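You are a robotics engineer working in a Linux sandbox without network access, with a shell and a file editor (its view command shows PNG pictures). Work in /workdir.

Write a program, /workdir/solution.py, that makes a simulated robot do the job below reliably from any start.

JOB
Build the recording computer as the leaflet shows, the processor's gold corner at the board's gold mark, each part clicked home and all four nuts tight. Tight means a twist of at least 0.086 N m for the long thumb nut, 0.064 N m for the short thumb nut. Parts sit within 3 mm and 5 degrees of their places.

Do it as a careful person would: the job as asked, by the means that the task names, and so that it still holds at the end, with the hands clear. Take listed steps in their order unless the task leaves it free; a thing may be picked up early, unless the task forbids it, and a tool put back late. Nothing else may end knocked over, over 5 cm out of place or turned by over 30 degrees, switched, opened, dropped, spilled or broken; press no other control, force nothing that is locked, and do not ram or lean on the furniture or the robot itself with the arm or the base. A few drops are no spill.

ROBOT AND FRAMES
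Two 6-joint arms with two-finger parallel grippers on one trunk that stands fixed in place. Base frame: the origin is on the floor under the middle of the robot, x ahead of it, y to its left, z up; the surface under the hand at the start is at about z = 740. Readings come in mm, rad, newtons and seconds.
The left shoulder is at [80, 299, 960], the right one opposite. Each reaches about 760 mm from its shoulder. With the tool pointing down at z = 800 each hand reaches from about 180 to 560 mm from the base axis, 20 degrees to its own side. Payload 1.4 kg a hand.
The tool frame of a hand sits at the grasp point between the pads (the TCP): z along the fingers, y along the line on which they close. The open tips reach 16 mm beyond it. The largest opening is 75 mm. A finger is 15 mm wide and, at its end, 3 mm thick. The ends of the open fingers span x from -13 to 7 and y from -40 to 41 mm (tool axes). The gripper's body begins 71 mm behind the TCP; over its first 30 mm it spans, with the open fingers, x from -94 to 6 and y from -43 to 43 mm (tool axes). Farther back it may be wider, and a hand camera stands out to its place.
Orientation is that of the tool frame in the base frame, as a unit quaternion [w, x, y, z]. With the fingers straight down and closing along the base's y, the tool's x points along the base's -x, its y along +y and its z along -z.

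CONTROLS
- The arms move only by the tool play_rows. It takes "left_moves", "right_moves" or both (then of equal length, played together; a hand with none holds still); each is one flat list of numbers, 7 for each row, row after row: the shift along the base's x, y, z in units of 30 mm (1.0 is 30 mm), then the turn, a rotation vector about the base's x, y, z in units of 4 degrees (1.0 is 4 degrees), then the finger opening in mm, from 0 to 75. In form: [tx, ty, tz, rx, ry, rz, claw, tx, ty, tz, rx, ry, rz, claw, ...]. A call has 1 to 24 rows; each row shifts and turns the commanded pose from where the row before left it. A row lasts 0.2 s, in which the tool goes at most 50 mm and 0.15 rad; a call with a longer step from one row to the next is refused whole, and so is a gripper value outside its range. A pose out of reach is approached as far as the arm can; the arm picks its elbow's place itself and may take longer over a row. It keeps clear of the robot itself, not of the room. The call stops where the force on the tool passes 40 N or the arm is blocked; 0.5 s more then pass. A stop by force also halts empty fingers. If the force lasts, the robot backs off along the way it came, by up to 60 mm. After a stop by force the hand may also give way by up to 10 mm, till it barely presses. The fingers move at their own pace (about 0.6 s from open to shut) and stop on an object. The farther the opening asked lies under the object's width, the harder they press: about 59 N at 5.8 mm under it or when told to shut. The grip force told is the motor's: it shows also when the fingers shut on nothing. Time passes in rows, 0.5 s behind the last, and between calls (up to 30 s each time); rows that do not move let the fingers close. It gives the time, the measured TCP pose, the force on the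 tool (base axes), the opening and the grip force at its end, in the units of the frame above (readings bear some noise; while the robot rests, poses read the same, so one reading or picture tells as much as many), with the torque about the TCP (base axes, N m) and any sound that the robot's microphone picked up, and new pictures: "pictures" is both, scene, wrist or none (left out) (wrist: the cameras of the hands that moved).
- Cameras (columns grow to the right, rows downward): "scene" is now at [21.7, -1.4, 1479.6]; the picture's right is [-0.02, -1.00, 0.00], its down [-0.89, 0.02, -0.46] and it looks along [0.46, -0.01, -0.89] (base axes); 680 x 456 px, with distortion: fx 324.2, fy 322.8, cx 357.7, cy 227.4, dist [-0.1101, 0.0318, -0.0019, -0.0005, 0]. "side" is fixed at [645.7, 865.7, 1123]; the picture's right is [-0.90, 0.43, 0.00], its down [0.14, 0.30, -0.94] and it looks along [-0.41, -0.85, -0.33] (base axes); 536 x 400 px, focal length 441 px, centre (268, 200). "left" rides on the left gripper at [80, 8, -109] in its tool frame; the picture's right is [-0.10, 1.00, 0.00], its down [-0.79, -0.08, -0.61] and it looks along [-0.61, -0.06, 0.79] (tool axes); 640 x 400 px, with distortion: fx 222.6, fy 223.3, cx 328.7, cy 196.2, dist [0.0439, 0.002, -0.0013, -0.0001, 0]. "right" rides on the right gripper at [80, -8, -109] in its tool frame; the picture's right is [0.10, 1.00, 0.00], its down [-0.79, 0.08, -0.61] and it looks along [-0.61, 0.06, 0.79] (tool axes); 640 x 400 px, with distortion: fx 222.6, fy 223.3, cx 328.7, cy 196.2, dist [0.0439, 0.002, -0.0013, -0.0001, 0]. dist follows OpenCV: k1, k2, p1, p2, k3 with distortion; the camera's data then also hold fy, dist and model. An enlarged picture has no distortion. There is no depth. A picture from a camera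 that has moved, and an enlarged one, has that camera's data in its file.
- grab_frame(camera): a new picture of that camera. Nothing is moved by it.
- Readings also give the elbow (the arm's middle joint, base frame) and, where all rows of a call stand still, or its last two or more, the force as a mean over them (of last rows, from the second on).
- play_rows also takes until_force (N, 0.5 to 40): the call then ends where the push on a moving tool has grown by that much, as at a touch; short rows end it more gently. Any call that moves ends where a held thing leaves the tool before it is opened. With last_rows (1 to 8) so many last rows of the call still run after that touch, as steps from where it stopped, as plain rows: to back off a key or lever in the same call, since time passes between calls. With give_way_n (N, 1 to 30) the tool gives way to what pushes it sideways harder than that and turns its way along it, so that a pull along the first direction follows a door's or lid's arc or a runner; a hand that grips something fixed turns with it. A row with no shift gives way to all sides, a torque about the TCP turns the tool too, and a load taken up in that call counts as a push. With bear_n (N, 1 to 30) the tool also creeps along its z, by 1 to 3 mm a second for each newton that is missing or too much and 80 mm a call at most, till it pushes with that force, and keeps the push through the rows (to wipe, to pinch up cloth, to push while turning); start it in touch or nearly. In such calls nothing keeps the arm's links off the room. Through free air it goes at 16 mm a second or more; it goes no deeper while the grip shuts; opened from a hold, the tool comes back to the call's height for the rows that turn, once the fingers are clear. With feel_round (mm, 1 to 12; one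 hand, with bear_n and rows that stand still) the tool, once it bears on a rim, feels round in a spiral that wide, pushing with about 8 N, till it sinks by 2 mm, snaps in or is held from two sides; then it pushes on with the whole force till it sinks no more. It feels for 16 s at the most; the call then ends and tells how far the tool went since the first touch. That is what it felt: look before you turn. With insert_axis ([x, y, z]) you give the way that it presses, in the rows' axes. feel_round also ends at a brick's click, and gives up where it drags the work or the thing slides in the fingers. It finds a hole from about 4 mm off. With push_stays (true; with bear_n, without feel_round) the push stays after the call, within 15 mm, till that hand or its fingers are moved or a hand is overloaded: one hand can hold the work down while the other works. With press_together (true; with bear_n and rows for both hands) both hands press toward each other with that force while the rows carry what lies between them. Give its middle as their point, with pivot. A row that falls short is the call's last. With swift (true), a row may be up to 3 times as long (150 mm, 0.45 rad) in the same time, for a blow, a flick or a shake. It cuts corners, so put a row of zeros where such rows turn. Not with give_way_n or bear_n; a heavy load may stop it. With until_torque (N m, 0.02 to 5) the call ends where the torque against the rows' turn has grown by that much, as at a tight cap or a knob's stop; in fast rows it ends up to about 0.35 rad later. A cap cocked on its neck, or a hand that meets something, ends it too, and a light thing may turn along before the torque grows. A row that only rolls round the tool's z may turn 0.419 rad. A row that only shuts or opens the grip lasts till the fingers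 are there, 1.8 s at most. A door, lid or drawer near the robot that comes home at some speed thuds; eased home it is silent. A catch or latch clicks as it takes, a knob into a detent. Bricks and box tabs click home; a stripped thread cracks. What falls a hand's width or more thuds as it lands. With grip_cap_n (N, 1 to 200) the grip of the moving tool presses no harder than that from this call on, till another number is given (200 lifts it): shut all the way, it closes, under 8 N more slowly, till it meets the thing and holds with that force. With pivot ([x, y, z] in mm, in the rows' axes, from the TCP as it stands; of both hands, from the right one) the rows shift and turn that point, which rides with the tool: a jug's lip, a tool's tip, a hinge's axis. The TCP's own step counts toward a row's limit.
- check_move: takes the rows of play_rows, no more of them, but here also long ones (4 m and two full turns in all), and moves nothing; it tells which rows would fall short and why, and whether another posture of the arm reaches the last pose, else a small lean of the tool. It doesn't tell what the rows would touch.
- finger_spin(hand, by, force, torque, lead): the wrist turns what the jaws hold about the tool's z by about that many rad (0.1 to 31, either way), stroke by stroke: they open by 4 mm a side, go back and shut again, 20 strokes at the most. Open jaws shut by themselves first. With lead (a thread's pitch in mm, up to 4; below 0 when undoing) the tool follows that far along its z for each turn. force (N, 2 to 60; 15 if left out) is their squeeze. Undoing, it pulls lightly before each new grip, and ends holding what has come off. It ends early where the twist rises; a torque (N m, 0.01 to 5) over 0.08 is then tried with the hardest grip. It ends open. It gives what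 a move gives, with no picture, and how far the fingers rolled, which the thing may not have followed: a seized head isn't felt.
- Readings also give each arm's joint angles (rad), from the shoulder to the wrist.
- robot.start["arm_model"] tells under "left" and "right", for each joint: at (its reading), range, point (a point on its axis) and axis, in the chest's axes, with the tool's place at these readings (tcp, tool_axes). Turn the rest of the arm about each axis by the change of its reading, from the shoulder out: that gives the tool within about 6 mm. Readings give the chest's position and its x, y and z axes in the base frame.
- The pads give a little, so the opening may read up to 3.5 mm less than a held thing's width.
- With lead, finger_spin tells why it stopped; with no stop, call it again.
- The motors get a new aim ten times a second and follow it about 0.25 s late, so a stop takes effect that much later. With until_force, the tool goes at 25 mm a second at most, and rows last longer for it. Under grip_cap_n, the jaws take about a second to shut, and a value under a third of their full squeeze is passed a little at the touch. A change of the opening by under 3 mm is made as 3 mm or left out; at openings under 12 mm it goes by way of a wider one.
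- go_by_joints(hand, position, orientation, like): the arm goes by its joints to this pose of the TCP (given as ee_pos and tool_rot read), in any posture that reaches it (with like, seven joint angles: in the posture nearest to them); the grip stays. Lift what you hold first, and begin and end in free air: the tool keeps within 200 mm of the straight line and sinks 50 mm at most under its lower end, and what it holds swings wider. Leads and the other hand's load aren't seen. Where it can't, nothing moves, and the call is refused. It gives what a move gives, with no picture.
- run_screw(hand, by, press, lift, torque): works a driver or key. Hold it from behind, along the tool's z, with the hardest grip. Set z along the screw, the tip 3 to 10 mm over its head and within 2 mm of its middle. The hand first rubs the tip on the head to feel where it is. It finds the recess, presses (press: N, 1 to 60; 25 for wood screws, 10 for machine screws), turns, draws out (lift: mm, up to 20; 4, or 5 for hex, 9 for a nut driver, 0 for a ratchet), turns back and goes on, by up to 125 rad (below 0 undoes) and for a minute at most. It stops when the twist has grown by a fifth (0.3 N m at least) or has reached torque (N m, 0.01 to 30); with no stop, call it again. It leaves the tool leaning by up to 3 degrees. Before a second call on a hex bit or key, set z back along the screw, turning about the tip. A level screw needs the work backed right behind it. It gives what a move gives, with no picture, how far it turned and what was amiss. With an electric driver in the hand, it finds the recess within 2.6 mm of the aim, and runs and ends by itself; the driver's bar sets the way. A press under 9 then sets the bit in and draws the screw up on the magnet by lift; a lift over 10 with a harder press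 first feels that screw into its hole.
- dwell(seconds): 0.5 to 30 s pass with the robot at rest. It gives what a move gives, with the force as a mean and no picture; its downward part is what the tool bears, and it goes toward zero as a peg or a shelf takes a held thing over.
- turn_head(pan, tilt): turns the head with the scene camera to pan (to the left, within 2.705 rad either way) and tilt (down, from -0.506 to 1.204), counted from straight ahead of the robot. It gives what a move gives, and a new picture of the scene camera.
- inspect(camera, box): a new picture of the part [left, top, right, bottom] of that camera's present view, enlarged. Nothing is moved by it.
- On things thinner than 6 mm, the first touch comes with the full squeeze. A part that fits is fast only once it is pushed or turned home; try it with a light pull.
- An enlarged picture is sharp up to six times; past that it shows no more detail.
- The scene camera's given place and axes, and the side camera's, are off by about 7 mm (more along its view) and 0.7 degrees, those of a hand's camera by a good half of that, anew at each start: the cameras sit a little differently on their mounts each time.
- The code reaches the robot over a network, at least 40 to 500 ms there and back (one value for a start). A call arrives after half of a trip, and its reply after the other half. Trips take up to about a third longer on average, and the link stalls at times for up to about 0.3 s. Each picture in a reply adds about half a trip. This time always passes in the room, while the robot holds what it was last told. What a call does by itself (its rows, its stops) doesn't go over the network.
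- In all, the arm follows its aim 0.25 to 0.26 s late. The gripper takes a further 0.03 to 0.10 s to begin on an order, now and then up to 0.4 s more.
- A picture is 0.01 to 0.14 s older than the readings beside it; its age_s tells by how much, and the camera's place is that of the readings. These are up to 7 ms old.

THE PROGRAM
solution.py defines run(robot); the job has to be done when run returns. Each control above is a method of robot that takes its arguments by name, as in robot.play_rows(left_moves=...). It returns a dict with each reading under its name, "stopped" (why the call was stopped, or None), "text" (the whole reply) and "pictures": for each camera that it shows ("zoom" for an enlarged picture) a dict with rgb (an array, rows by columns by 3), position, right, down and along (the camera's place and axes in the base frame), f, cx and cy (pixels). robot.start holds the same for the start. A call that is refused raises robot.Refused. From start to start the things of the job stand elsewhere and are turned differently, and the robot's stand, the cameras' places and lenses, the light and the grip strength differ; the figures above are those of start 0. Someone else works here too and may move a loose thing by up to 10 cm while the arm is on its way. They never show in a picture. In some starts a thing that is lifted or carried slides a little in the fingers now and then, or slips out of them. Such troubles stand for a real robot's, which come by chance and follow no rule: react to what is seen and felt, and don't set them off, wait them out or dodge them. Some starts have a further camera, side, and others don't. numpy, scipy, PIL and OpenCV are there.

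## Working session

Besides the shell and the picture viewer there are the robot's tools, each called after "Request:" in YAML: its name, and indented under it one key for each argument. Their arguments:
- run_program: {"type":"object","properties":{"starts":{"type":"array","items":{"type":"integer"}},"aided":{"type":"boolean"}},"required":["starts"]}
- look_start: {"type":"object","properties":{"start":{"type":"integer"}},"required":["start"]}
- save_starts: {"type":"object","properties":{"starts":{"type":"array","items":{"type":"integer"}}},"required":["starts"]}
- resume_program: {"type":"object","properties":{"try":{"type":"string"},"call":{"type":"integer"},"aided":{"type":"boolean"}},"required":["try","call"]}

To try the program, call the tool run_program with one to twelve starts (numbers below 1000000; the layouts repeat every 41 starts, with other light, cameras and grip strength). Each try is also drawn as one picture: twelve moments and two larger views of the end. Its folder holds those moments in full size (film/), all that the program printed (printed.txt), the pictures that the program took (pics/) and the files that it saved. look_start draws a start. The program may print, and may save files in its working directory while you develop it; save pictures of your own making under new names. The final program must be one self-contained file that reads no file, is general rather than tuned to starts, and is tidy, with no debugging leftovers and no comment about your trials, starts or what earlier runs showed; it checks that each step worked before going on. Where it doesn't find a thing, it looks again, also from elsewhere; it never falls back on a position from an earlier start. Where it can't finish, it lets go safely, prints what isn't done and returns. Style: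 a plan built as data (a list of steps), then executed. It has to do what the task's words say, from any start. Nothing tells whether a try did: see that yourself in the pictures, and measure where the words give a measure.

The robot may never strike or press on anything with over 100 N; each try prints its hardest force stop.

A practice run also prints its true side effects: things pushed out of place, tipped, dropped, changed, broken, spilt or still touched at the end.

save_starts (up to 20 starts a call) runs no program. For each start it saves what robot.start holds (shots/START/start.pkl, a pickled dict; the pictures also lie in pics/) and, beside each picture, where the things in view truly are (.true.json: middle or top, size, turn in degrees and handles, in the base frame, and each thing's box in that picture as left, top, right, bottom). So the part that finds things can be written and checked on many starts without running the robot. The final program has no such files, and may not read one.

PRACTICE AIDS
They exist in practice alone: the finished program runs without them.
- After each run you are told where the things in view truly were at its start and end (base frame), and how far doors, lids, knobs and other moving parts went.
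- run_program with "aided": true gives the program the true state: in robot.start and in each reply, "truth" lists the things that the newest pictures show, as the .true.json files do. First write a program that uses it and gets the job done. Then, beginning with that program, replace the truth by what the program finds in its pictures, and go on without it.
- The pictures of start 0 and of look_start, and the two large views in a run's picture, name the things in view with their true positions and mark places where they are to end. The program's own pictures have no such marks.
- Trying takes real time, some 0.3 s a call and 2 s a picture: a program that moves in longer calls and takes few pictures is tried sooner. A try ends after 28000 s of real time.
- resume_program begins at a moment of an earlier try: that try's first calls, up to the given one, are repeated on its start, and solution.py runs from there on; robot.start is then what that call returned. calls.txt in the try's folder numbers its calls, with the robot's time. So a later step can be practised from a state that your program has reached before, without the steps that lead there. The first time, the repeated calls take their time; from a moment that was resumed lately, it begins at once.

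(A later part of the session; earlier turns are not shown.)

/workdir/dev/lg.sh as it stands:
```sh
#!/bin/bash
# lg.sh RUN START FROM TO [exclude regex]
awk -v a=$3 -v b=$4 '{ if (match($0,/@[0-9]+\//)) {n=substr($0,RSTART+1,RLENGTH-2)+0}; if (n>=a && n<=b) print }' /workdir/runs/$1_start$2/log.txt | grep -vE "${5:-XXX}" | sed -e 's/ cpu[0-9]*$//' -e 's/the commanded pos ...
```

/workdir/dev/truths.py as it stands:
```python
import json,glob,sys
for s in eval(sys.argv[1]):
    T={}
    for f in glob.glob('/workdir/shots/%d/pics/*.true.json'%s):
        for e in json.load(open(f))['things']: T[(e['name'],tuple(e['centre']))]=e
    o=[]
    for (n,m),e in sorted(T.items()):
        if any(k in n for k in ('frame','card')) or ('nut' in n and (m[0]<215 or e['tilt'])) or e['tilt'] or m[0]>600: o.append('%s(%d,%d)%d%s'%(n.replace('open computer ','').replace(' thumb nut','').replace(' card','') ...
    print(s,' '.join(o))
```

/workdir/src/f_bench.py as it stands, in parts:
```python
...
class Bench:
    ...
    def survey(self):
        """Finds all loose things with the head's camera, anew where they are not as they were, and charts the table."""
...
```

```bash
cd /workdir; for s in 2 3 20 21 22 23 24 25 26 27 28 29; do echo "--$s"; grep -a -E "draw" runs/039_start$s/log.txt | grep -v "=====" | cut -c1-150; done; python dev/truths.py "range(31)" | cut -c1-250 | head -70
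```

```text
--2
draw 210.66525385677141 361.759518770674 34.334746143228585 False @442/778 cpu98
--3
draw 178.9361873047823 501.6236658025954 36.0 25.2 @487/837 cpu116
  drawn 55.8 [-3.3  1.4  1.3] [0.1 0.2 0.5|-0.4 0.4 0.7]
  drawn 55.9 [-10.9   0.    0.7] [0.6 5.3 0.4|2.9 1.6 1.1]
  drawn 55.9 [-19.2   1.5  -1.5] [0.7 7.8 0.5|4.0 1.6 1.5]
  drawn 55.8 [-13.    0.2  -2.6] [0.7 8.1 -0.4|13.1 2.7 1.9]
  drawn 55.8 [-14.1   0.4  -2.3] [0.7 8.0 -0.9|18.7 3.4 2.1]
  drawn 55.8 [-14.2   0.2  -1.3] [0.7 8.2 -1.1|21.5 3.8 1.9]
drawn by 15.917162010435561 @529/871 cpu128
  drawn 13.750987083139757 0.9 [-0.1  0.6 -1.5] [0.0 -0.2 0.1|1.1 -1.1 15.3]
--20
draw 309.0671707682886 460.5220802539026 0.0 False @424/769 cpu97
--21
draw 252.7967849195507 409.5545808480883 0.0 False @386/699 cpu99
--22
draw 328.29526990969634 540.3590536640035 0.0 False @451/752 cpu96
--23
draw 182.15827645419893 492.84732004485477 36.04007699799075 False @414/832 cpu190
--24
draw 194.69648926371232 531.8143272183293 35.92200063746816 False @328/572 cpu182
--25
draw 267.80700685975603 428.36758717551044 0.0 False @360/673 cpu168
--26
draw 288.1237869254019 596.2826704140389 0.0 False @389/714 cpu94
--27
draw 225.6538164086634 544.3540521528314 19.346183591336626 False @391/700 cpu156
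--28
draw 216.0676829435019 367.5942755699266 28.932317056498107 28.932317056498107 @470/954 cpu388
  drawn 55.8 [-0.7  1.5 -0.6] [-0.0 0.0 -0.2|-0.1 0.6 -0.9]
  drawn 55.8 [-15.6   0.1  -0.7] [1.3 3.8 0.9|7.2 1.8 -0.5]
  drawn 55.8 [-16.8   1.3  -1.3] [1.0 5.5 1.2|12.2 1.7 0.8]
  drawn 55.9 [-18.    0.7  -1.3] [1.1 6.3 1.5|17.5 1.6 0.8]
  drawn 55.9 [-17.8   1.3  -0.8] [1.0 6.4 1.5|22.4 1.5 0.7]
  drawn 56.1 [-15.6   0.1   1.8] [0.9 6.2 1.4|27.3 1.3 -0.1]
drawn by 19.283456538128746 @510/990 cpu403
--29
draw 241.81153664209603 392.9211688049831 0.0 False @426/752 cpu105
0 chip (613,-114)-8 graph(330,373)-85/t1 memor(513,267)-94/t3 memor(515,299)-94/t3 memor(518,331)-94/t3 memor(521,365)-94/t3 frame(380,40)-89 sound(270,387)-85
1 chip (686,-351)-64 graph(467,481)142/t90 heat (659,-497)-25 memor(523,360)-89/t3 memor(524,325)-89/t3 memor(525,293)-89/t3 memor(526,261)-89/t3 frame(467,14)-97 sound(314,349)-95
2 graph(288,440)-83/t1 memor(500,457)-74/t3 memor(509,424)-74/t3 memor(518,393)-74/t3 memor(527,362)-74/t3 frame(306,127)-94 short(212,-261)-144 sound(214,537)-93/t89
3 graph(271,416)-77/t1 memor(436,428)-72/t3 memor(447,396)-72/t3 memor(457,365)-72/t3 memor(467,335)-72/t3 frame(357,131)-4 sound(210,422)-77
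4 graph(435,531)-40/t90 long(213,-201)167 memor(542,303)-90/t3 memor(542,335)-90/t3 memor(542,367)-90/t3 memor(542,401)-90/t3 frame(393,65)-180 sound(294,343)-72
5 graph(479,533)-172/t90 memor(475,449)-88/t3 memor(476,414)-88/t3 memor(477,382)-88/t3 memor(479,350)-88/t3 frame(412,149)13 short(213,-261)75 sound(249,543)-83/t90
6 graph(561,519)174/t90 long(287,-208)-89/t84 memor(484,337)-91/t3 memor(484,369)-91/t3 memor(485,401)-91/t3 memor(485,435)-91/t3 frame(390,150)174 sound(256,481)-83
7 graph(385,368)-92/t1 memor(538,400)-68/t3 memor(551,368)-68/t3 memor(563,338)-68/t3 memor(575,309)-68/t3 frame(469,88)-3 short(387,-324)87/t90 sound(275,416)-98/t72
8 graph(361,271)-88/t1 memor(584,302)-83/t3 memor(588,268)-83/t3 memor(592,236)-83/t3 memor(595,204)-83/t3 frame(442,-45)-87 proce(606,-332)-100 short(363,-442)164/t180 sound(302,288)-88
9 graph(322,379)-91/t1 memor(462,363)-68/t3 memor(474,331)-68/t3 memor(486,301)-68/t3 memor(498,271)-68/t3 frame(417,-6)-2 short(309,-349)-113/t180 sound(377,547)-38/t90
10 graph(361,427)96/t90 long(189,-264)-97 memor(502,321)-92/t3 memor(503,353)-92/t3 memor(504,385)-92/t3 memor(506,419)-92/t3 frame(407,41)-88 sound(220,395)-94
11 graph(276,298)-89/t1 long(210,-328)102 memor(420,335)-86/t3 memor(422,301)-86/t3 memor(424,269)-86/t3 memor(426,237)-86/t3 frame(328,-29)-86 short(184,-397)-95 sound(216,316)-89
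12 graph(279,389)-99/t1 long(184,-273)-92 memor(468,419)-87/t3 memor(470,384)-87/t3 memor(471,353)-87/t3 memor(473,321)-87/t3 frame(310,71)-99 sound(219,533)-80/t91
13 drive(617,-387)-71 graph(364,314)-84/t1 memor(496,297)-89/t3 memor(496,332)-89/t3 memor(497,233)-89/t3 memor(497,265)-89/t3 frame(458,-27)-82 short(255,-493)-91/t90 sound(304,328)-84
14 drive(682,-215)-79 graph(607,601)-178/t90 memor(564,492)-89/t3 memor(565,426)-89/t3 memor(565,458)-89/t3 memor(566,394)-89/t3 frame(516,158)-78 proce(672,-164)-79 short(319,-139)-98/t90 sound(316,529)25/t90
15 chip (605,-411)-74 graph(250,174)173/t89 memor(495,277)-102/t3 memor(501,309)-102/t3 memor(508,340)-102/t3 memor(515,373)-102/t3 frame(455,14)-80 sound(271,359)-81
16 graph(343,478)-84/t1 memor(521,361)-105/t3 memor(529,392)-105/t3 memor(538,423)-105/t3 memor(547,456)-105/t3 frame(359,123)-93 sound(283,491)-84
17 graph(300,524)-85/t1 memor(528,372)-94/t3 memor(531,403)-94/t3 memor(533,435)-94/t3 memor(535,470)-94/t3 frame(398,140)85 sound(295,398)-175/t107
18 graph(412,339)-95/t1 memor(577,264)-117/t3 memor(592,292)-117/t3 memor(606,321)-117/t3 memor(622,351)-117/t3 frame(508,31)167 short(393,-355)-82/t180 sound(355,363)-95
19 cooli(643,-176)-111 graph(305,349)-81/t1 memor(475,251)-90/t3 memor(475,283)-90/t3 memor(475,315)-90/t3 memor(475,349)-90/t3 frame(368,26)-96 short(290,-339)97/t90 sound(541,461)148/t90
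20 graph(333,430)-99/t1 memor(472,480)-73/t3 memor(483,447)-73/t3 memor(492,417)-73/t3 memor(502,386)-73/t3 frame(406,115)-96 sound(278,458)-99
21 graph(279,345)-104/t1 long(193,-167)116 long(205,-295)-90 memor(461,336)-84/t3 memor(465,302)-84/t3 memor(468,270)-84/t3 memor(471,239)-84/t3 frame(363,13)-89 sound(482,468)-158/t90
22 chip (696,-188)-103 graph(550,496)160/t90 heat (601,-371)-2 memor(525,301)-90/t3 memor(525,333)-90/t3 memor(525,365)-90/t3 memor(525,399)-90/t3 frame(476,56)-75 sound(303,493)-106/t84
23 graph(278,420)-81/t1 long(173,-159)35 memor(476,314)-93/t3 memor(478,346)-93/t3 memor(479,377)-93/t3 memor(481,412)-93/t3 frame(349,48)2 sound(416,246)-2/t90
24 graph(280,414)-99/t1 long(250,-239)93/t86 memor(439,324)-100/t3 memor(445,355)-100/t3 memor(451,387)-100/t3 memor(457,421)-100/t3 frame(358,86)165 sound(225,442)-99
25 graph(385,515)-85/t1 memor(582,402)-97/t3 memor(586,434)-97/t3 memor(590,466)-97/t3 memor(595,500)-97/t3 frame(391,177)-87 sound(322,605)-111/t87
26 drive(626,-365)-92 graph(560,440)-166/t90 memor(524,289)-82/t3 memor(529,255)-82/t3 memor(534,223)-82/t3 memor(539,191)-82/t3 frame(445,3)3 proce(628,-313)-92 sound(317,369)-104
27 graph(376,439)-17/t90 long(206,-155)-56 memor(425,315)-70/t3 memor(437,283)-70/t3 memor(448,253)-70/t3 memor(459,223)-70/t3 frame(382,12)-3 short(174,-336)-71 short(182,-468)-132 sound(235,407)-101
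28 graph(275,349)-103/t1 long(188,-208)-19 memor(439,290)-105/t3 memor(448,321)-105/t3 memor(456,352)-105/t3 memor(465,385)-105/t3 frame(306,21)-96 short(181,-368)-94 sound(222,381)-103
29 graph(296,441)-86/t1 long(195,-234)-89 memor(445,454)-82/t3 memor(449,420)-82/t3 memor(454,389)-82/t3 memor(459,357)-82/t3 frame(341,130)-94 short(181,-300)-13 sound(236,455)-86
30 chip (625,-182)-52 graph(368,458)-90/t1 memor(588,443)-86/t3 memor(590,409)-86/t3 memor(593,377)-86/t3 memor(595,345)-86/t3 frame(472,82)-91 sound(542,559)-147/t90
```

```bash
cd /workdir; ls runs/039_start3 | grep -v -E "^o[0-9]|^d[0-9]" | head -30; ls runs/039_start3/film | head -20; W=170 dev/lg.sh 039 23 305 415 "look|views|frame " | head -70
```

```text
calls.txt
film
film.png
log.txt
pics
plays.txt
printed.txt
solution.py
texts.txt
truth.txt
00_0s.png
01_82s.png
02_153s.png
03_244s.png
04_389s.png
05_601s.png
06_833s.png
07_1099s.png
08_1355s.png
09_1669s.png
10_2059s.png
11_2418s.png
===== screw on long nut 1 @313/626
route 0.2 ['l0', 'l0'] @313/626
 travel left 33 [160.1 473.9 831. ] tilt 0 @313/626
 sight long nut [((0.03), (0.13)), ((0.22), (0.29))] 10 [0.0 -0.1 0.9|-5.3 -6.2 -0.1]
 stray long nut [(0.29), (0.3), (0.24), (0.27), (0.29), (0.22)] ((0.35), array([180.3, 452.5, 762.9]), array([ 0.9, -0. , -0.4]), (9.515869851061325))
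 seek long nut
TROUBLE Astray the long nut is not as it was seen @317/638
 travel left 13 [ 215. 560. 1000.] tilt 9 @317/638
 brink 0.00 212.0
 stray long nut [(0.39), (0.45), (0.41), (0.54), (0.4), (0.39)] ((0.58), array([328.3, 41.1, 755.8]), array([ 0.9, 0. , -0.4]), (1.138226625963057))
survey [('long nut', (0.58)), ('card rack', (0.31)), ('pin board', (0.29))] missing [] @344/658
route 9.0 ['r5', 'r60', 'r0', 'r0'] @344/658
 travel right 36 [344.6 41.8 806.9] tilt 5 @345/658
 sight long nut [((0.72), (0.83))] 1.138226625963057 [-0.1 -0.6 0.2|-11.1 -0.2 -6.9]
 sight long nut [((0.87), (0.88))] 1.138226625963057 [0.1 -1.5 0.0|-0.0 0.0 0.4]
 approach 21 31.0 stopped in row 6 (right hand): the force on the tool changed by as much as was asked; the commanded pose now lies on the row's line, as far along as the
TROUBLE Trouble the fingers met something beside the long nut @357/718
route 16.0 ['r3', 'r60', 'r0', 'r0'] @357/718
 travel right 2 [332.5 41.7 801.6] tilt 3 @358/718
 sight long nut [((0.83), (0.83))] 1.138226625963057 [0.1 -0.2 -0.8|-0.1 0.1 -0.0]
 sight long nut [((0.79), (0.8))] 1.138226625963057 [-0.1 -1.3 0.0|0.1 0.1 0.5]
 approach 20 28 [-0.8 -3.1 12.3] [0.1 0.1 0.0|-0.6 0.7 9.9]
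 grip right 13.7 20 F [ 2.4 0.2 23.5] [0.2 0.3 0.0|-1.5 0.5 8.3] @371/742
TROUBLE Astray the long nut was not caught @373/745
 travel right 35 [ 215. -560. 1000.] tilt 9 @373/745
 brink 0.00 212.0
 stray long nut [(0.53), (0.47), (0.47), (0.39), (0.39), (0.29)] ((0.56), array([328.3, 41.7, 755.7]), array([ 0.9, 0. , -0.4]), (1.012053059033974))
survey [('long nut', (0.56)), ('card rack', (0.3)), ('pin board', (0.29))] missing [] @401/754
route 9.7 ['l20', 'l45', 'r0', 'r0'] @401/754
 travel left 42 [347.6 42.4 807.2] tilt 20 @402/754
 sight long nut [((0.89), (0.93))] 1.012053059033974 [-0.3 4.9 0.9|1.2 1.3 -3.8]
 sight long nut [((0.0), 0.0)] 1.012053059033974 [0.0 0.0 0.0|0.0 0.0 0.0]
 sight long nut [((0.0), 0.0)] 1.012053059033974 [0.0 0.0 0.0|0.0 0.0 0.0]
 stray long nut [(0.56), (0.49), (0.43), (0.31), (0.39), (0.19)] ((0.56), array([337.6, 53.4, 758.5]), array([ 1. , 0. , -0.1]), 10)
 seek long nut ((0.56), '[-9.9 9.6 89.5|30.0 -11.8 13.3]')
TROUBLE Trouble the long nut is not as it was seen @410/810
FAILED screw on long nut 1 @410/810
 travel left 42 [ 215. 560. 1000.] tilt 9 @410/810
draw 182.15827645419893 492.84732004485477 36.04007699799075 False @414/832
===== click in the fan @415/834
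route 1.1 ['r30', 'r30'] @415/834
 travel right 28 [ 552.3 -220.8 795.8] tilt 30 @415/834
 sight fan [((0.02), (0.1))] 0.0 [0.0 -0.1 0.5|-7.5 7.0 -0.2]
 stray fan [(0.84), (0.84), (0.84)] ((0.84), array([ 560.3, -291.5, 749.7]), array([-0., -0., -1.]), 0.0)
 seek fan ((0.84), '[-0.1 -0.0 -89.2|2.6 -70.9 -0.4]')
```

View /workdir/runs/039_start3/film.png

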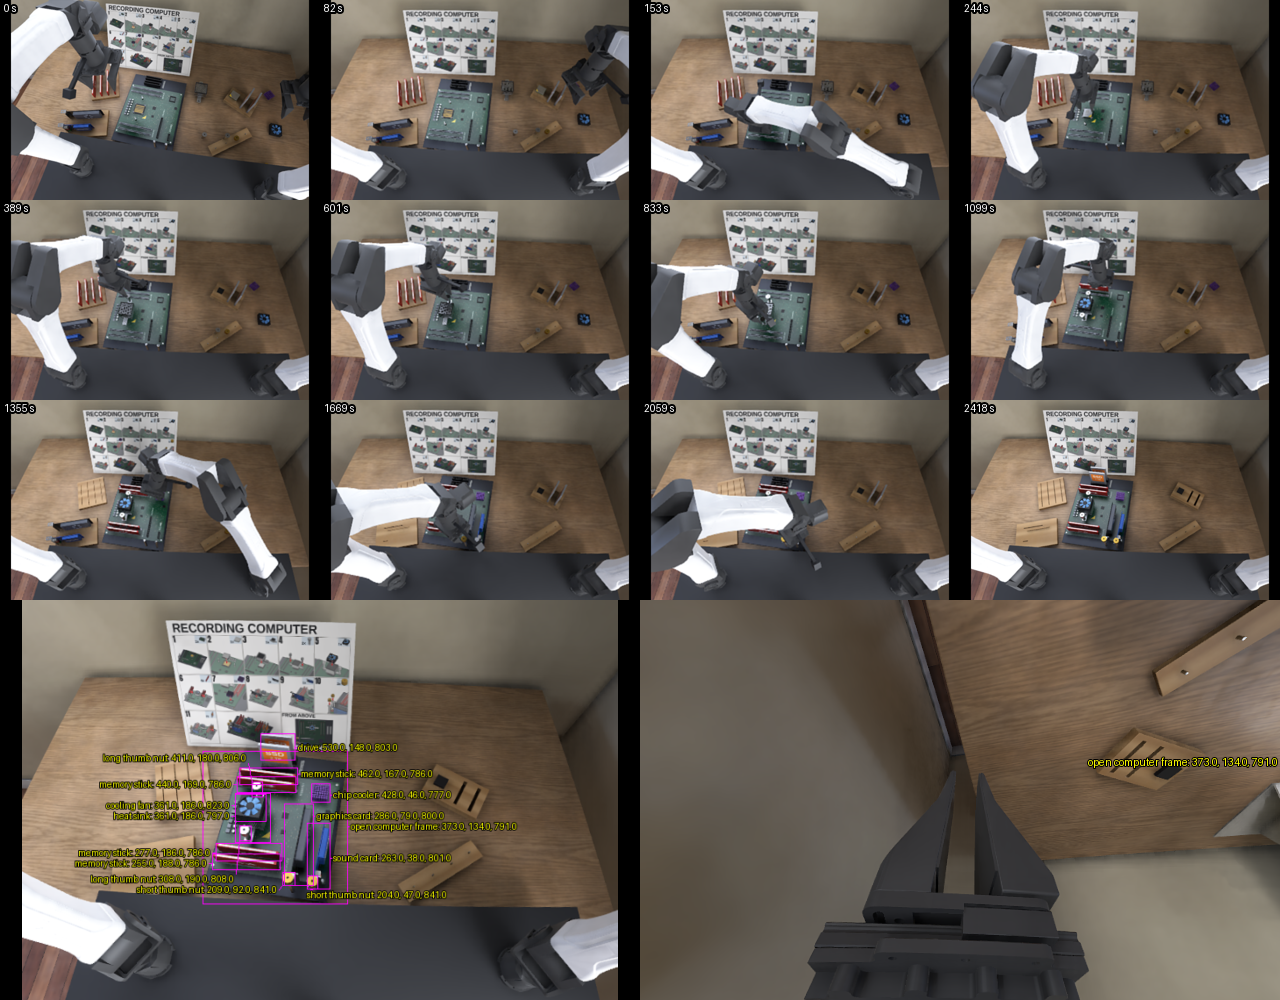

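```bash
cd /workdir; cat src/d_finding.py | cut -c1-200
```

```text
from c_vision import *

AREA = (130, 780), (-660, 720)
SEARCH_ORDER = [SOUND, MEMORY, CHIP_COOLER, FAN, GRAPHICS, HEAT_SINK, PROCESSOR, DRIVE, SHORT_NUT, LONG_NUT]
FLOORS = [kind.shape for kind in (FRAME, MEMORY_RACK, CARD_RACK, STAND, PIN_BOARD)]
NEIGHBOURS = {(MEMORY, MEMORY): [(-32, 0, 20), (32, 0, 20)], (DRIVE, DRIVE): [(35, 0, 50), (-35, 0, 50)],
              (PROCESSOR, DRIVE): [(52, 0, 29), (87, 0, 29)]}


# ---------------------------------------------------------------- finding things in the head's picture

@dataclass(eq=False)
class Thing:
    kind: Kind
    pose: np.ndarray
    rest: Rest
    score: float = 0.0
    eye: np.ndarray = None      # from where it was last seen
    seat: np.ndarray = None     # its pose in the frame, once it is built in

    @property
    def body(self):
        return self.kind.shape, self.pose

    @property
    def middle(self):
        return apply(self.pose, self.kind.shape.ball()[0])

    @property
    def spot(self):
        """The place just over the table under it."""
        return np.r_[self.middle[:2], TABLE + 10]

    def surround(self, margin, pose=None):
        """Corners of a box round it."""
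        points = apply(self.pose if pose is None else pose, self.kind.shape.wire)
        return np.array(list(itertools.product(*zip(points.min(0) - margin, points.max(0) + margin))))

    def settled(self):
        """Its pose, put exactly into its rest."""
        T = about(self.middle, swing(self.pose[:3, :3] @ self.rest.down, -Z)) @ self.pose
        return shift(z=TABLE + self.rest.height - apply(T, self.kind.shape.wire)[:, 2].min()) @ T

    def slack(self, degrees, mm):
        """How firmly it is taken to stay in its rest, and within so much of its place on the table."""
        level = np.r_[self.pose[:3, :3] @ self.rest.level / rad(0.2), 0, 0, 0]
        return spread([self.rest.degrees, self.rest.degrees, degrees], [mm, mm, self.rest.mm]) + np.outer(level, level)


def best_of(things, least=0.0):
    return max((thing for thing in things if thing and thing.score > least), key=lambda thing: thing.score, default=None)


class Finder:
    """Finds things of known kinds in one picture of the table. Ghosts are bodies that a close look showed not to be there."""

    def __init__(self, picture, bodies, ghosts=()):
        self.picture = picture
        self.bodies = list(bodies)
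        self.ghosts = list(ghosts)
        self.view = picture.from_above(*AREA, TABLE, 2.0)
        bare = (self.view.valid * self.view.free_of(self.bodies + picture.screens))[60:-60, 60:260] > 0
        self.wood = np.median(chroma(self.view.rgb[60:-60, 60:260][bare if bare.any() else ~bare]), 0)
        field = edge_field(self.view, 0.5)
        self.corners = cv2.GaussianBlur(norm(field, axis=2), (0, 0), 3) - norm(cv2.GaussianBlur(field, (0, 0), 3), axis=2)

    def interest(self, view, margin=0):
        """How much each pixel of a view counts in the search; what is known already does not."""
        return view.valid * view.free_of(self.bodies + view.screens, margin)

    def peaks(self, evidence, blur, gap, least, count):
        """Places on the table where the evidence peaks."""
        evidence = cv2.GaussianBlur((evidence * self.interest(self.view, 2)).astype(np.float32), (0, 0), blur / 2)
        places = []
        while len(places) < count and evidence.max() > least:
            place = cv2.minMaxLoc(evidence)[3]
            cv2.circle(evidence, place, int(gap / 2), 0, -1)
            places.append(self.view.on_level(np.array(place), TABLE))
        return places

    def seeds(self, kind):
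        """Where to look for a kind: first by its colour, then wherever there are corners."""
        size = kind.shape.ball()[1]
        places = []
        if kind.colour:
            evidence = likeness(self.view.smooth(), self.wood, kind.colour) * (self.corners if kind.colour == "grey" else 1)
            places = self.peaks(evidence, 0.3 * size, 0.9 * size, 0.01, 4)
        return places + self.peaks(self.corners, max(3.0, 0.15 * size), 0.9 * size, 0.04, 3 if places else 12)

    def refine(self, thing, reach):
        """Fits a thing to the picture and scores it."""
        shape, guess = thing.kind.shape, thing.settled()
        for grain, reaches in ((reach / 3.5, (reach, reach / 2)), (0, (1.6, 0.9))):
            part = self.picture.cut(thing.surround(2 * reach), grain)
            if part is None:
                return thing
            thing.pose, share, _ = fit(shape, thing.pose, [part], self.bodies, thing.slack(20, 10), reaches, guess)
        colour = colour_share(part, self.wood, shape, thing.pose, self.bodies)
        telling = thing.kind.colour or (thing.kind is LONG_NUT and abs(thing.rest.down[2]) < 0.9)
        haunted = sum(other is shape and norm(thing.middle - apply(T, shape.ball()[0])) < 14 for other, T in self.ghosts)
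        thing.score = share * (0.5 + 0.5 * colour if telling else 1.0) - 0.04 * thing.rest.rare - 0.15 * haunted
        return thing

    def near(self, kind, seed, radius, rests, fineness=28, count=8):
        """The best match of a kind within a radius of a place on the table; so many likely ones are fitted."""
        middle, size = kind.shape.ball()
        cell = float(np.clip(size / fineness, 1.0, 4.0))
        tries = []
        for rest in rests:
            folds = (kind.folds or 1000) if abs(rest.down[2]) > 0.995 else 1
            yaws = np.linspace(0, 2 * PI / folds, int(np.ceil(2.6 * size / cell / folds)), endpoint=False)
            poses = [kind.resting(rest, yaw) for yaw in yaws]
            x, y, _ = self.view.on_level(self.view.project(seed), apply(poses[0], middle)[2])
            found = hunt(self.picture, self.wood, kind.shape, [shift(x, y) @ T for T in poses], radius, cell, self.interest)
            others = [entry for entry in found if apart(entry[1], found[0][1])[1] > 40]
            tries += [(share * score, Thing(kind, pose, rest, eye=self.picture.eye))
                      for share, (score, pose) in zip((1, 0.85), found[:1] + others[:1])]
        tries.sort(key=lambda entry: -entry[0])
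        things = [self.refine(thing, 2.2 * cell) for score, thing in tries[:count] if score > 0.55 * tries[0][0]]
        taken = [apply(T, middle) for shape, T in self.bodies if shape is kind.shape]
        return best_of(thing for thing in things if all(norm(thing.middle - place) > 14 for place in taken))

    def find(self, kind, hints=(), radius=None, least=0.46):
        """The best match of a kind, or None; it looks at the hinted places first. It counts as known from then on."""
        seeds = list(hints) + ([] if radius else self.seeds(kind))
        best = None
        for rare, seed in itertools.product((False, True), seeds):
            rests = [rest for rest in kind.rests if rest.rare == rare]
            best = best_of([best, self.near(kind, seed, radius or 0.5 * kind.shape.ball()[1] + 14, rests)], least)
            if best and best.score > (0.58 if kind.colour or radius else 0.7):
                break
        if best:
            self.bodies.append(best.body)
        return best

    def brink(self, frame):
        """The table's near edge, taken to lie in the trunk's shadow unless a long line shows between that and the frame."""
        field, free = edge_field(self.view, 1.0)[..., 0], self.interest(self.view, 4).astype(np.float32)
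        poses = [flat(x, 0, yaw) for x in np.arange(212, 300, 2.0) for yaw in rad(np.arange(-3, 3.1, 0.3))]
        pixels = self.view.project(np.array([apply(T, np.outer(np.arange(-550, 551, 10), Y)) for T in poses]))
        scores = sample(-field * free, pixels).sum(1) / np.maximum(sample(free, pixels).sum(1), 60)
        scores *= [T[0, 3] < frame.surround(20)[:, 0].min() for T in poses]
        LOG("  brink %.2f" % scores.max(), poses[scores.argmax()][0, 3])
        thing = Thing(BRINK, poses[scores.argmax()] if scores.max() > 0.48 else flat(120, 0, 0), BRINK.rests[0])
        self.bodies.append(thing.body)
        return thing

    def confirms(self, thing, others):
        """Whether a thing still lies among the others as it did."""
        finder = copy.copy(self)
        finder.bodies = self.bodies + [other.body for other in others if other is not thing]
        seen = finder.refine(Thing(thing.kind, thing.pose, thing.rest), 2.5)
        return seen.score > 0.44 and abs(self.picture.project(seen.surround(0)) - self.picture.project(thing.surround(0))).max() < 9

    def behind(self, point):
        """The place on the table that the camera sees behind a point."""
        return self.view.on_level(self.view.project(point), TABLE)

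    def parts(self, wanted, least=0.46):
        """Looks for one part of each kind listed, first where such parts may stand in a row."""
        found = []
        for kind in sorted(wanted, key=SEARCH_ORDER.index):
            hints = [apply(thing.pose, place) for thing in found for place in NEIGHBOURS.get((thing.kind, kind), ())]
            hints = [self.behind(point) for point in hints if all(norm(point - t.middle) > 15 for t in found)]
            thing = self.find(kind, hints, least=least)
            found += [thing] if thing else []
        return found

    def furniture(self, frame, parts, former=()):
        """The racks, from the parts that stand in them or else from the picture, and the pin board."""
        found = []
        x, y, _ = frame.middle
        for kind, owners, seed in ((MEMORY_RACK, {MEMORY: (0, 0, 0)}, (x + 100, y + 300)),
                                   (STAND, {PROCESSOR: (35, 0, 0)}, (x + 120, y - 350)),
                                   (CARD_RACK, {GRAPHICS: (97, -30, 0), SOUND: (97, 30, 0)}, (x - 100, y + 330)),
                                   (PIN_BOARD, {}, (x - 130, y - 330))):
            standing = [thing for thing in parts if thing.kind in owners and thing.rest is thing.kind.rests[0]]
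            thing = next((thing for thing in former if thing.kind is kind), None)
            if standing and not (thing and self.refine(thing, 2).score > 0.25):
                place = np.mean([apply(thing.pose, owners[thing.kind]) for thing in standing], 0)
                thing = Thing(kind, flat(*place[:2], yaw_of(standing[0].pose)), kind.rests[0])
            elif not standing:
                thing = self.find(kind, [thing.middle if thing else np.r_[seed, TABLE]], 120 if thing else 190, 0.25) or thing
            found += [thing] if thing else []
        return found


class StrayFinder(Finder):
    """Finds a part that has fallen or has been moved: it may lie on the frame or a rack, or lean on something.

    Given an earlier view from the same place, it heeds only what has changed since.
    """

    def __init__(self, picture, bodies, ghosts, earlier=None):
        super().__init__(picture, bodies, ghosts)
        self.changed = np.ones(self.view.valid.shape, np.float32)
        if earlier:
            now, then = self.view.smooth(), earlier.smooth()
            then = then * np.median((now + 1) / (then + 1), (0, 1))
            change = contrast(now - then, (now + then).mean(2, keepdims=True) / 2)
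            self.changed = cv2.dilate(np.clip((change - 0.07) / 0.08, 0, 1).astype(np.float32), np.ones((5, 5)))

    def interest(self, view, margin=0):
        parts = [body for body in self.bodies if body[0] not in FLOORS]
        changed = self.view.plan_view(view.grid, tuple(view.size), self.changed)[0]
        return changed * view.valid * view.free_of(parts + view.screens, margin)

    def evidence(self, kind):
        colours = [likeness(self.view.smooth(), self.wood, colour) for colour in kind.shape.spots]
        return np.max(colours[:1] if kind in (MEMORY, FAN) else colours, 0)

    def lodge(self, thing):
        """Brings a thing nearer to the camera till it is clear of all else, and gives the gap that is left."""
        way = (self.picture.eye - thing.middle) / (self.picture.eye - thing.middle)[2]
        for height in range(0, 100, 3):
            gap = clearance([(thing.kind.shape, shift(*way * height) @ thing.pose)], self.bodies, 12)
            if gap > -2.5 or thing.rest.height:
                break
        if height:
            thing.pose, thing.rest = shift(*way * height) @ thing.pose, Rest(thing.rest.down, height, 12, 5, True)
        return gap

    def refine(self, thing, reach):
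        gap = self.lodge(thing)
        super().refine(thing, reach)
        if thing.rest.mm > 4:
            thing.rest = Rest(-thing.pose[2, :3], apply(thing.pose, thing.kind.shape.wire)[:, 2].min() - TABLE, 6, 5, True)
            thing.score -= 0.1 * (gap > 10)
        covered = 1 - self.view.free_of([thing.body], 1)
        around = cv2.dilate(covered, np.ones((25, 25))) * self.evidence(thing.kind) * self.interest(self.view)
        explained = ((around * covered).sum() + 1) / (around.sum() + 1)
        thing.score *= (0.7 + 0.3 * explained) * (0.5 + 0.5 * (self.changed * covered).sum() / (covered.sum() + 1))
        return thing

    def stray(self, kind, hint=None, reach=np.inf):
        """The best match of a kind, within a reach of the hinted place and the nearer to it the better; or None."""
        size = kind.shape.ball()[1]
        away = 0 if hint is None else norm(self.view.on_level(np.mgrid[:self.view.size[0], :self.view.size[1]].T, TABLE)
                                           - self.behind(hint), axis=2)
        evidence = self.evidence(kind) * (0.3 + np.clip(self.corners / 0.15, 0, 0.7)) * (away < reach) / (1 + (away / 200) ** 2)
        seeds = self.peaks(evidence, 0.3 * size, 0.9 * size, 0.008, 6)
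        plain = [self.near(kind, seed, 0.5 * size + 14, kind.rests) for seed in seeds]
        order = np.argsort([0.03 * k - (thing.score if thing else 0) for k, thing in enumerate(plain)])
        best = best_of(plain)
        for k in order[:3]:
            best = best_of([best, self.near(kind, seeds[k], 0.5 * size + 14, kind.leanings, 18, 12)])
            if best and best.score > 0.55:
                break
        LOG("  stray", kind.name, [round(t.score, 2) for t in plain if t], best and (round(best.score, 2), best.middle, best.rest.down, best.rest.height))
        if best and best.score > 0.4:
            self.bodies.append(best.body)
            return best
```

```bash
cd /workdir; grep -a -h "^survey" runs/039_start{2,3,20,21,22,23,24,25,26,27,28,29}/log.txt | grep -a -E "@[0-9]{2}/" | cut -c1-200; W=170 dev/lg.sh 039 25 309 356 "look|views|frame " | head -40
```

```text
survey [('pin board', (0.26))] missing [] @29/10 cpu26
survey [] missing ['short nut'] @31/8 cpu31
survey [] missing [] @21/8 cpu25
survey [('pin board', (0.42))] missing [] @30/8 cpu28
survey [('card rack', (0.52))] missing [] @30/7 cpu25
survey [('long nut', (0.55))] missing [] @30/11 cpu37
survey [('sound card', (0.57))] missing [] @21/8 cpu57
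survey [] missing [] @31/8 cpu30
survey [] missing [] @27/8 cpu25
survey [('sound card', (0.55)), ('graphics card', (0.58)), ('pin board', (0.3))] missing ['short nut', 'short nut'] @30/8 cpu72
survey [('sound card', (0.56)), ('drive', (0.59)), ('pin board', (0.27))] missing ['short nut'] @27/8 cpu53
survey [] missing ['short nut'] @29/8 cpu32
===== screw on long nut 1 @309/565
route 5.7 ['r15', 'r7', 'l52', 'l30'] @309/565
 travel left 25 [ 215. 560. 1000.] tilt 9 @309/565
 travel right 23 [ 209.3 -410.1 788.4] tilt 15 @311/574
 sight long nut [((0.25), (0.28)), ((0.16), (0.22))] 0 [2.2 -7.5 -25.1|-0.1 -3.7 0.0]
 stray long nut [(0.4), (0.26), (0.46), (0.35), (0.48), (0.34)] ((0.48), array([ 176.8, -347.1, 757.5]), array([ 1. , 0. , -0.1]), 10)
 seek long nut ((0.48), '[6.2 1.9 153.7|28.6 82.0 10.0]')
TROUBLE Astray the long nut is not as it was seen @314/579
 travel right 23 [ 215. -560. 1000.] tilt 9 @314/579
 brink 0.44 220.0
survey [('long nut', (0.48)), ('card rack', (0.41))] missing [] @342/601
route inf @342/601
 travel right 23 [ 176.8 -397.1 932.5] tilt 0 @342/601
 sight long nut [((0.65), (0.7)), ((0.63), (0.69))] 0 [0.0 0.5 0.3|-2.1 11.5 -10.0]
TROUBLE Trouble the long nut cannot be brought to its place as it lies @346/626
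route 13.8 ['r35', 'r38', 'l52', 'l30'] @346/626
 travel right 31 [ 166.3 -335.8 791.7] tilt 35 @346/626
 drift [-0.2 -0.4 0.1|13.5 1.0 15.3] [-0.4 0. 0.5]
 drift [-0.2 -0.4 0.1|13.4 0.9 15.3] [-0.5 0.3 0.5]
TROUBLE Trouble the right arm did not get there @351/648
route 16.8 ['r35', 'r38', 'l52', 'l30'] @351/648
 travel right 6 [ 166.3 -335.8 791.7] tilt 35 @351/648
 drift [-0.5 -0.4 0.3|13.5 0.8 15.3] [-2.6 0.4 0.9]
 drift [-0.5 -0.1 0.3|12.5 1.0 14.5] [ 1.3 0.3 -0.5]
TROUBLE Trouble the right arm did not get there @355/661
FAILED screw on long nut 1 @355/661
 travel right 22 [ 215. -560. 1000.] tilt 9 @355/661
 drift [-0.5 0.2 -0.1|14.4 1.1 13.9] [-0.8 0.3 -1.2]
```

```bash
cd /workdir; head -c 1500 runs/039_start25/truth.txt; echo; grep -a -n "^35[0-2]\b" runs/039_start25/texts.txt | cut -c1-600 | head; sed -n '1,3p' runs/039_start25/texts.txt | cut -c1-300; cat dev/pic.py | head -30; ls runs/039_start25/o03[0-5]*
```

```text
1 open computer frame [391.0, 177.0, 791.0] y-87.0 t0; processor [555.0, -72.0, 769.0] y-106.0 t0; heat sink [417.0, -120.0, 760.0] y-75.0 t0; long thumb nut [326.0, -62.0, 773.0] y19.0 t0; long thumb nut [275.0, -148.0, 763.0] y32.0 t0; cooling fan [377.0, -339.0, 750.0] y-49.0 t0; memory stick [595.0, 500.0, 766.0] y-97.0 t3; memory stick [590.0, 466.0, 766.0] y-97.0 t3; memory stick [586.0, 434.0, 766.0] y-97.0 t3; memory stick [582.0, 402.0, 766.0] y-97.0 t3; chip cooler [576.0, 338.0, 750.0] y-115.0 t0; graphics card [385.0, 515.0, 780.0] y-85.0 t1; sound card [322.0, 605.0, 757.0] y-111.0 t87; short thumb nut [317.0, -147.0, 758.0] y-87.0 t0; short thumb nut [470.0, -225.0, 748.0] y46.0 t0; drive [541.0, -122.0, 795.0] y-106.0 t0
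2 open computer frame [391.0, 177.0, 791.0] y-87.0 t0; processor [555.0, -72.0, 769.0] y-106.0 t0; heat sink [417.0, -120.0, 760.0] y-75.0 t0; long thumb nut [326.0, -62.0, 773.0] y19.0 t0; long thumb nut [275.0, -148.0, 763.0] y32.0 t0; cooling fan [377.0, -339.0, 750.0] y-49.0 t0; memory stick [595.0, 500.0, 766.0] y-97.0 t3; memory stick [590.0, 466.0, 766.0] y-97.0 t3; memory stick [586.0, 434.0, 766.0] y-97.0 t3; memory stick [582.0, 402.0, 766.0] y-97.0 t3; chip cooler [576.0, 338.0, 750.0] y-115.0 t0; graphics card [385.0, 515.0, 780.0] y-85.0 t1; sound card [322.0, 605.0, 757.0] y-111.0 t87; short thumb nut [317.0, -147.0, 758.0] y-87.0 t0; short thumb nut [470.0, -225.0, 748.0] y46.0 t0; drive [541.0, -122.0, 795.0] y-106.0 t0
3 open c
5:350 right hand out of reach, approached as far as the arm can: row 1 (row 1: the arm would meet the robot's body; short by 4.0 mm and 0.0 rad)
99 stopped in row 5 (left hand): the force on the tool changed by as much as was asked; the commanded pose now lies on the row's line, as far along as the tool got
298 stopped in row 3 (left hand): the torque grew by the amount asked; the commanded pose is now the measured one
302 stopped in row 3 (left hand): the torque grew by the amount asked; the commanded pose is now the measured one
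"""pic.py RUN:START:CALL ... -> v/s.png (the program's own inspect pictures nearest to those calls)"""
import sys,glob,cv2,numpy as np
def path(run,start,call):
    d='/workdir/runs/%s_start%s'%(run,start)
    fs=sorted(glob.glob(d+'/pics/*_zoom.png'),key=lambda f:int(f.split('/')[-1].split('_')[0]))
    ins=[int(l.split()[0]) for l in open(d+'/calls.txt') if l[0].isdigit() and l.split()[-1]=='inspect']
    k=int(np.argmin([abs(c-call) for c in ins])); return fs[k]
if __name__=='__main__':
    ims=[]
    for a in sys.argv[1:]:
        r,s,c=a.split(':'); p=path(r,s,int(c)) if c.isdigit() else glob.glob('/workdir/runs/%s_start%s/%s'%(r,s,c))[0]
        im=cv2.imread(p); im=cv2.resize(im,(640,400)); cv2.putText(im,a,(4,14),0,0.5,(0,255,255),1); ims.append(im)
    ims+=[0*ims[0]]*(len(ims)%2)
    cv2.imwrite('/workdir/v/s.png',np.vstack([np.hstack(ims[i:i+2]) for i in range(0,len(ims),2)]))
runs/039_start25/o0308_3measure.jpg
runs/039_start25/o0308_4measure.jpg
runs/039_start25/o0314_5sight.jpg
runs/039_start25/o0314_6seek.jpg
runs/039_start25/o0342_7survey.jpg
runs/039_start25/o0346_8sight.jpg
```

```bash
cd /workdir; python - <<'E'
import cv2,glob,numpy as np
ims=[]
for s in (25,23):
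    f=sorted(glob.glob('runs/039_start%d/o*survey.jpg'%s))[0]; im=cv2.imread(f); print(f,im.shape)
    h,w=im.shape[:2]; ims.append(im[int(h*0.35):, int(w*0.42):])
W=max(i.shape[1] for i in ims)
im=np.vstack([cv2.resize(i,(1000,int(i.shape[0]*1000/i.shape[1]))) for i in ims]); cv2.imwrite('v/s.png',im); print(im.shape)
E
```

```text
runs/039_start25/o0031_1survey.jpg (555, 1395, 3)
runs/039_start23/o0030_1survey.jpg (568, 1389, 3)
(904, 1000, 3)
```

View /workdir/v/s.png

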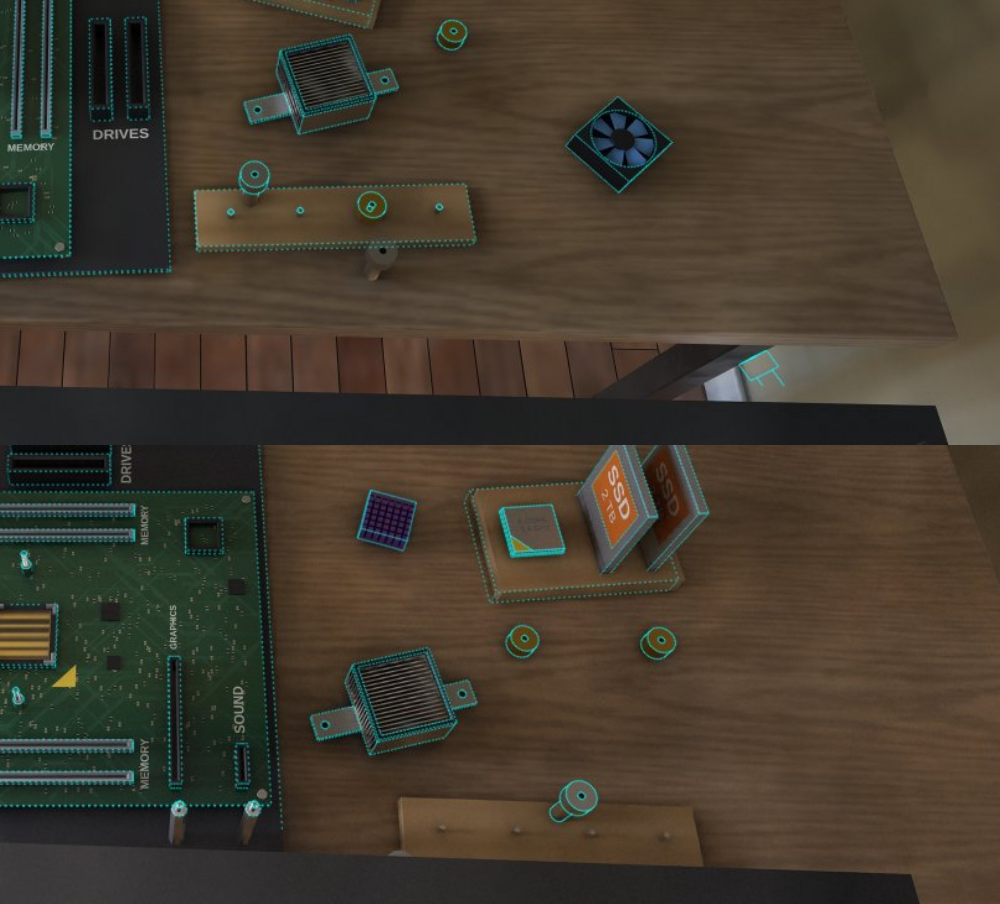

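```bash
cd /workdir; grep -a -h "robot's body\|out of reach" runs/039_start*/texts.txt | cut -c1-220 | head -20; grep -a -c "robot's body" runs/039_start*/texts.txt; W=170 dev/lg.sh 039 28 1120 1137 "look|views|frame " | head -20; grep -a -E "^(34[7-9]|35[0-1]) " runs/039_start25/plays.txt; grep -a -E "^(112[7-9]|113[0-3]) " runs/039_start28/plays.txt; cat exp/trunk.py | head -60
```

```text
848 right hand out of reach, approached as far as the arm can: row 6 (row 6: the arm would meet the robot's body; short by 3.0 mm and 0.017 rad) | stopped in row 7 (right hand): the arm was blocked; the commanded pose is
898 right hand out of reach, approached as far as the arm can: row 6 (row 6: the arm would meet the robot's body; short by 3.0 mm and 0.017 rad) | stopped in row 7 (right hand): the arm was blocked; the commanded pose is
924 right hand out of reach, approached as far as the arm can: row 6 (row 6: the arm would meet the robot's body; short by 6.0 mm and 0.017 rad) | stopped in row 7 (right hand): the arm was blocked; the commanded pose is
348 right hand out of reach, approached as far as the arm can: row 5 (row 5: the arm would meet the robot's body; short by 5.0 mm and 0.0 rad)
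350 right hand out of reach, approached as far as the arm can: row 1 (row 1: the arm would meet the robot's body; short by 4.0 mm and 0.0 rad)
354 right hand out of reach, approached as far as the arm can: row 1 (row 1: the arm would meet the robot's body; short by 4.0 mm and 0.0 rad)
776 left hand out of reach, approached as far as the arm can: row 3 (row 3: the arm would meet the robot's body; short by 5.0 mm and 0.017 rad)
777 left hand out of reach, approached as far as the arm can: row 1 (row 1: the arm would meet the robot's body; short by 8.0 mm and 0.052 rad)
778 left hand out of reach, approached as far as the arm can: row 1 (row 1: the arm would meet the robot's body; short by 9.0 mm and 0.035 rad)
779 left hand out of reach, approached as far as the arm can: row 1 (row 1: the arm would meet the robot's body; short by 9.0 mm and 0.035 rad)
780 left hand out of reach, approached as far as the arm can: row 1 (row 1: the arm would meet the robot's body; short by 9.0 mm and 0.035 rad)
781 left hand out of reach, approached as far as the arm can: row 1 (row 1: the arm would meet the robot's body; short by 10.0 mm and 0.035 rad)
804 left hand out of reach, approached as far as the arm can: row 3 (row 3: the arm would meet the robot's body; short by 4.0 mm and 0.017 rad)
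805 left hand out of reach, approached as far as the arm can: row 1 (row 1: the arm would meet the robot's body; short by 6.0 mm and 0.035 rad)
806 left hand out of reach, approached as far as the arm can: row 1 (row 1: the arm would meet the robot's body; short by 9.0 mm and 0.035 rad)
807 left hand out of reach, approached as far as the arm can: row 1 (row 1: the arm would meet the robot's body; short by 7.0 mm and 0.035 rad)
808 left hand out of reach, approached as far as the arm can: row 1 (row 1: the arm would meet the robot's body; short by 8.0 mm and 0.035 rad)
809 left hand out of reach, approached as far as the arm can: row 1 (row 1: the arm would meet the robot's body; short by 8.0 mm and 0.035 rad)
836 left hand out of reach, approached as far as the arm can: row 3 (row 3: the arm would meet the robot's body; short by 7.0 mm and 0.035 rad)
837 left hand out of reach, approached as far as the arm can: row 1 (row 1: the arm would meet the robot's body; short by 9.0 mm and 0.035 rad)
runs/039_start2/texts.txt:0
runs/039_start20/texts.txt:0
runs/039_start21/texts.txt:0
runs/039_start22/texts.txt:3
runs/039_start23/texts.txt:0
runs/039_start24/texts.txt:0
runs/039_start25/texts.txt:3
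runs/039_start26/texts.txt:0
runs/039_start27/texts.txt:147
runs/039_start28/texts.txt:4
runs/039_start29/texts.txt:0
runs/039_start3/texts.txt:0
===== screw on short nut 2 @1123/1942
 travel left 38 [ 250.5 -199.2 841.6] tilt 40 @1123/1942
TROUBLE Trouble no short nut was in sight @1126/1951
route 17.9 ['r32', 'r45', 'r15', 'r15'] @1126/1951
 travel left 38 [ 215. 560. 1000.] tilt 9 @1126/1951
 travel right 18 [ 186.1 -386.2 792.1] tilt 32 @1128/1975
 drift [-1.4 -2.6 0.1|7.6 -13.8 8.2] [-1.3 1.1 0.4]
 drift [-1.3 -2.5 0.1|6.7 -13.0 8.1] [ 1.5 -1.1 -0.9]
TROUBLE Trouble the right arm did not get there @1132/1984
route 20.9 ['r32', 'r45', 'r15', 'r15'] @1132/1984
 travel right 4 [ 186.1 -386.2 792.1] tilt 32 @1132/1984
 drift [-1.3 -2.7 0.2|7.7 -14.6 7.9] [-0.7 -0.4 0.8]
 drift [-1.2 -2.7 0.2|7.7 -14.5 7.9] [-0.9 -0.5 0.9]
TROUBLE Trouble the right arm did not get there @1136/2002
route 23.9 ['r32', 'r45', 'r15', 'r15'] @1136/2002
 travel right 6 [ 186.1 -386.2 792.1] tilt 32 @1136/2002
 drift [-1.2 -3.1 0.1|7.5 -14.8 8.4] [-0.8 0.1 0.5]
 drift [-1.2 -3.1 0.1|7.4 -14.7 8.0] [-1.3 -0.4 0.7]
347 640 r r24 [0.0 -0.1 0.1|-0.5 0.7 2.1] F[1, 0, 0] w34.3
348 642 r r7 [-0.1 -0.3 -0.1|13.5 1.0 15.1] F[0, 0, 0] w34.3
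350 647 r r5 [-0.2 -0.4 0.1|13.9 1.0 14.9] F[0, 0, 0] w34.3
351 648 r r1 [-0.3 -0.3 0.2|14.8 -0.2 14.6] F[2, 0, -1] w34.3
1127 1971 l r24 [-0.1 0.0 0.3|-0.4 -1.6 -3.2] F[0, 0, -1] w74.8
1128 1975 l r14 [0.1 0.2 0.6|-0.6 -1.6 -1.7] F[2, 2, 3] w74.8
1129 1979 r r18 [-1.6 -2.5 0.2|8.5 -14.1 8.8] F[-1, 1, 0] w28.6
1131 1983 r r4 [-1.4 -2.5 0.2|7.0 -14.0 8.6] F[2, -1, -1] w28.6
1132 1984 r r1 [-1.2 -2.1 -0.0|6.9 -12.6 6.9] F[1, 0, -1] w28.6
1133 1997 r r4 [-1.5 -2.6 0.3|8.6 -14.9 8.5] F[-1, 0, 1] w28.6
import sys; sys.path.insert(0,'/workdir/src')
from i_job import *
import pickle
def run(robot):
    rig=Rig(robot); arm=rig.arms[0]; rng=np.random.default_rng(1); out=[]
    while len(out)<420:
        y=rng.choice([50,200,330]); z=rng.choice([755,775,800,825,850,875]); 
        A=downward(rng.uniform(-PI,PI),rad(rng.choice([0,0,15,30,45,60])),(330,y,z))
        if len(out)<48: A=downward(rad([0,90,-90,45][len(out)%4]),0,(330,200,[755,780,800,820,840,860][len(out)//4%6]))
        w=[75,15][len(out)//24%2] if len(out)<48 else rng.choice([75,15])
        B=shift(-220)@A
        if min(room_of(joints_for(arm.side,shift(-d)@A)) for d in (0,60,120))<0.03: 
            if len(out)<48: out.append(None)
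            continue
        q0,q1=joints_for(arm.side,arm.reading),joints_for(arm.side,A)
        P=[arm.reading]+[tool_pose(arm.side,q0+(q1-q0)*k/8) for k in range(1,9)]+[B]
        rows=[float(v) for a,b in zip(P,P[1:]) for s in [step_to(a,b)] for v in (*s[3:]/30,*s[:3]/rad(4),w)]
        try: r=robot.check_move(left_moves=rows); t=r['text']
        except robot.Refused as e: t='REF '+str(e)
        out.append((A,w,t))
        if len(out)<6: print(t)
    pickle.dump(out,open('trunk.pkl','wb'))
```

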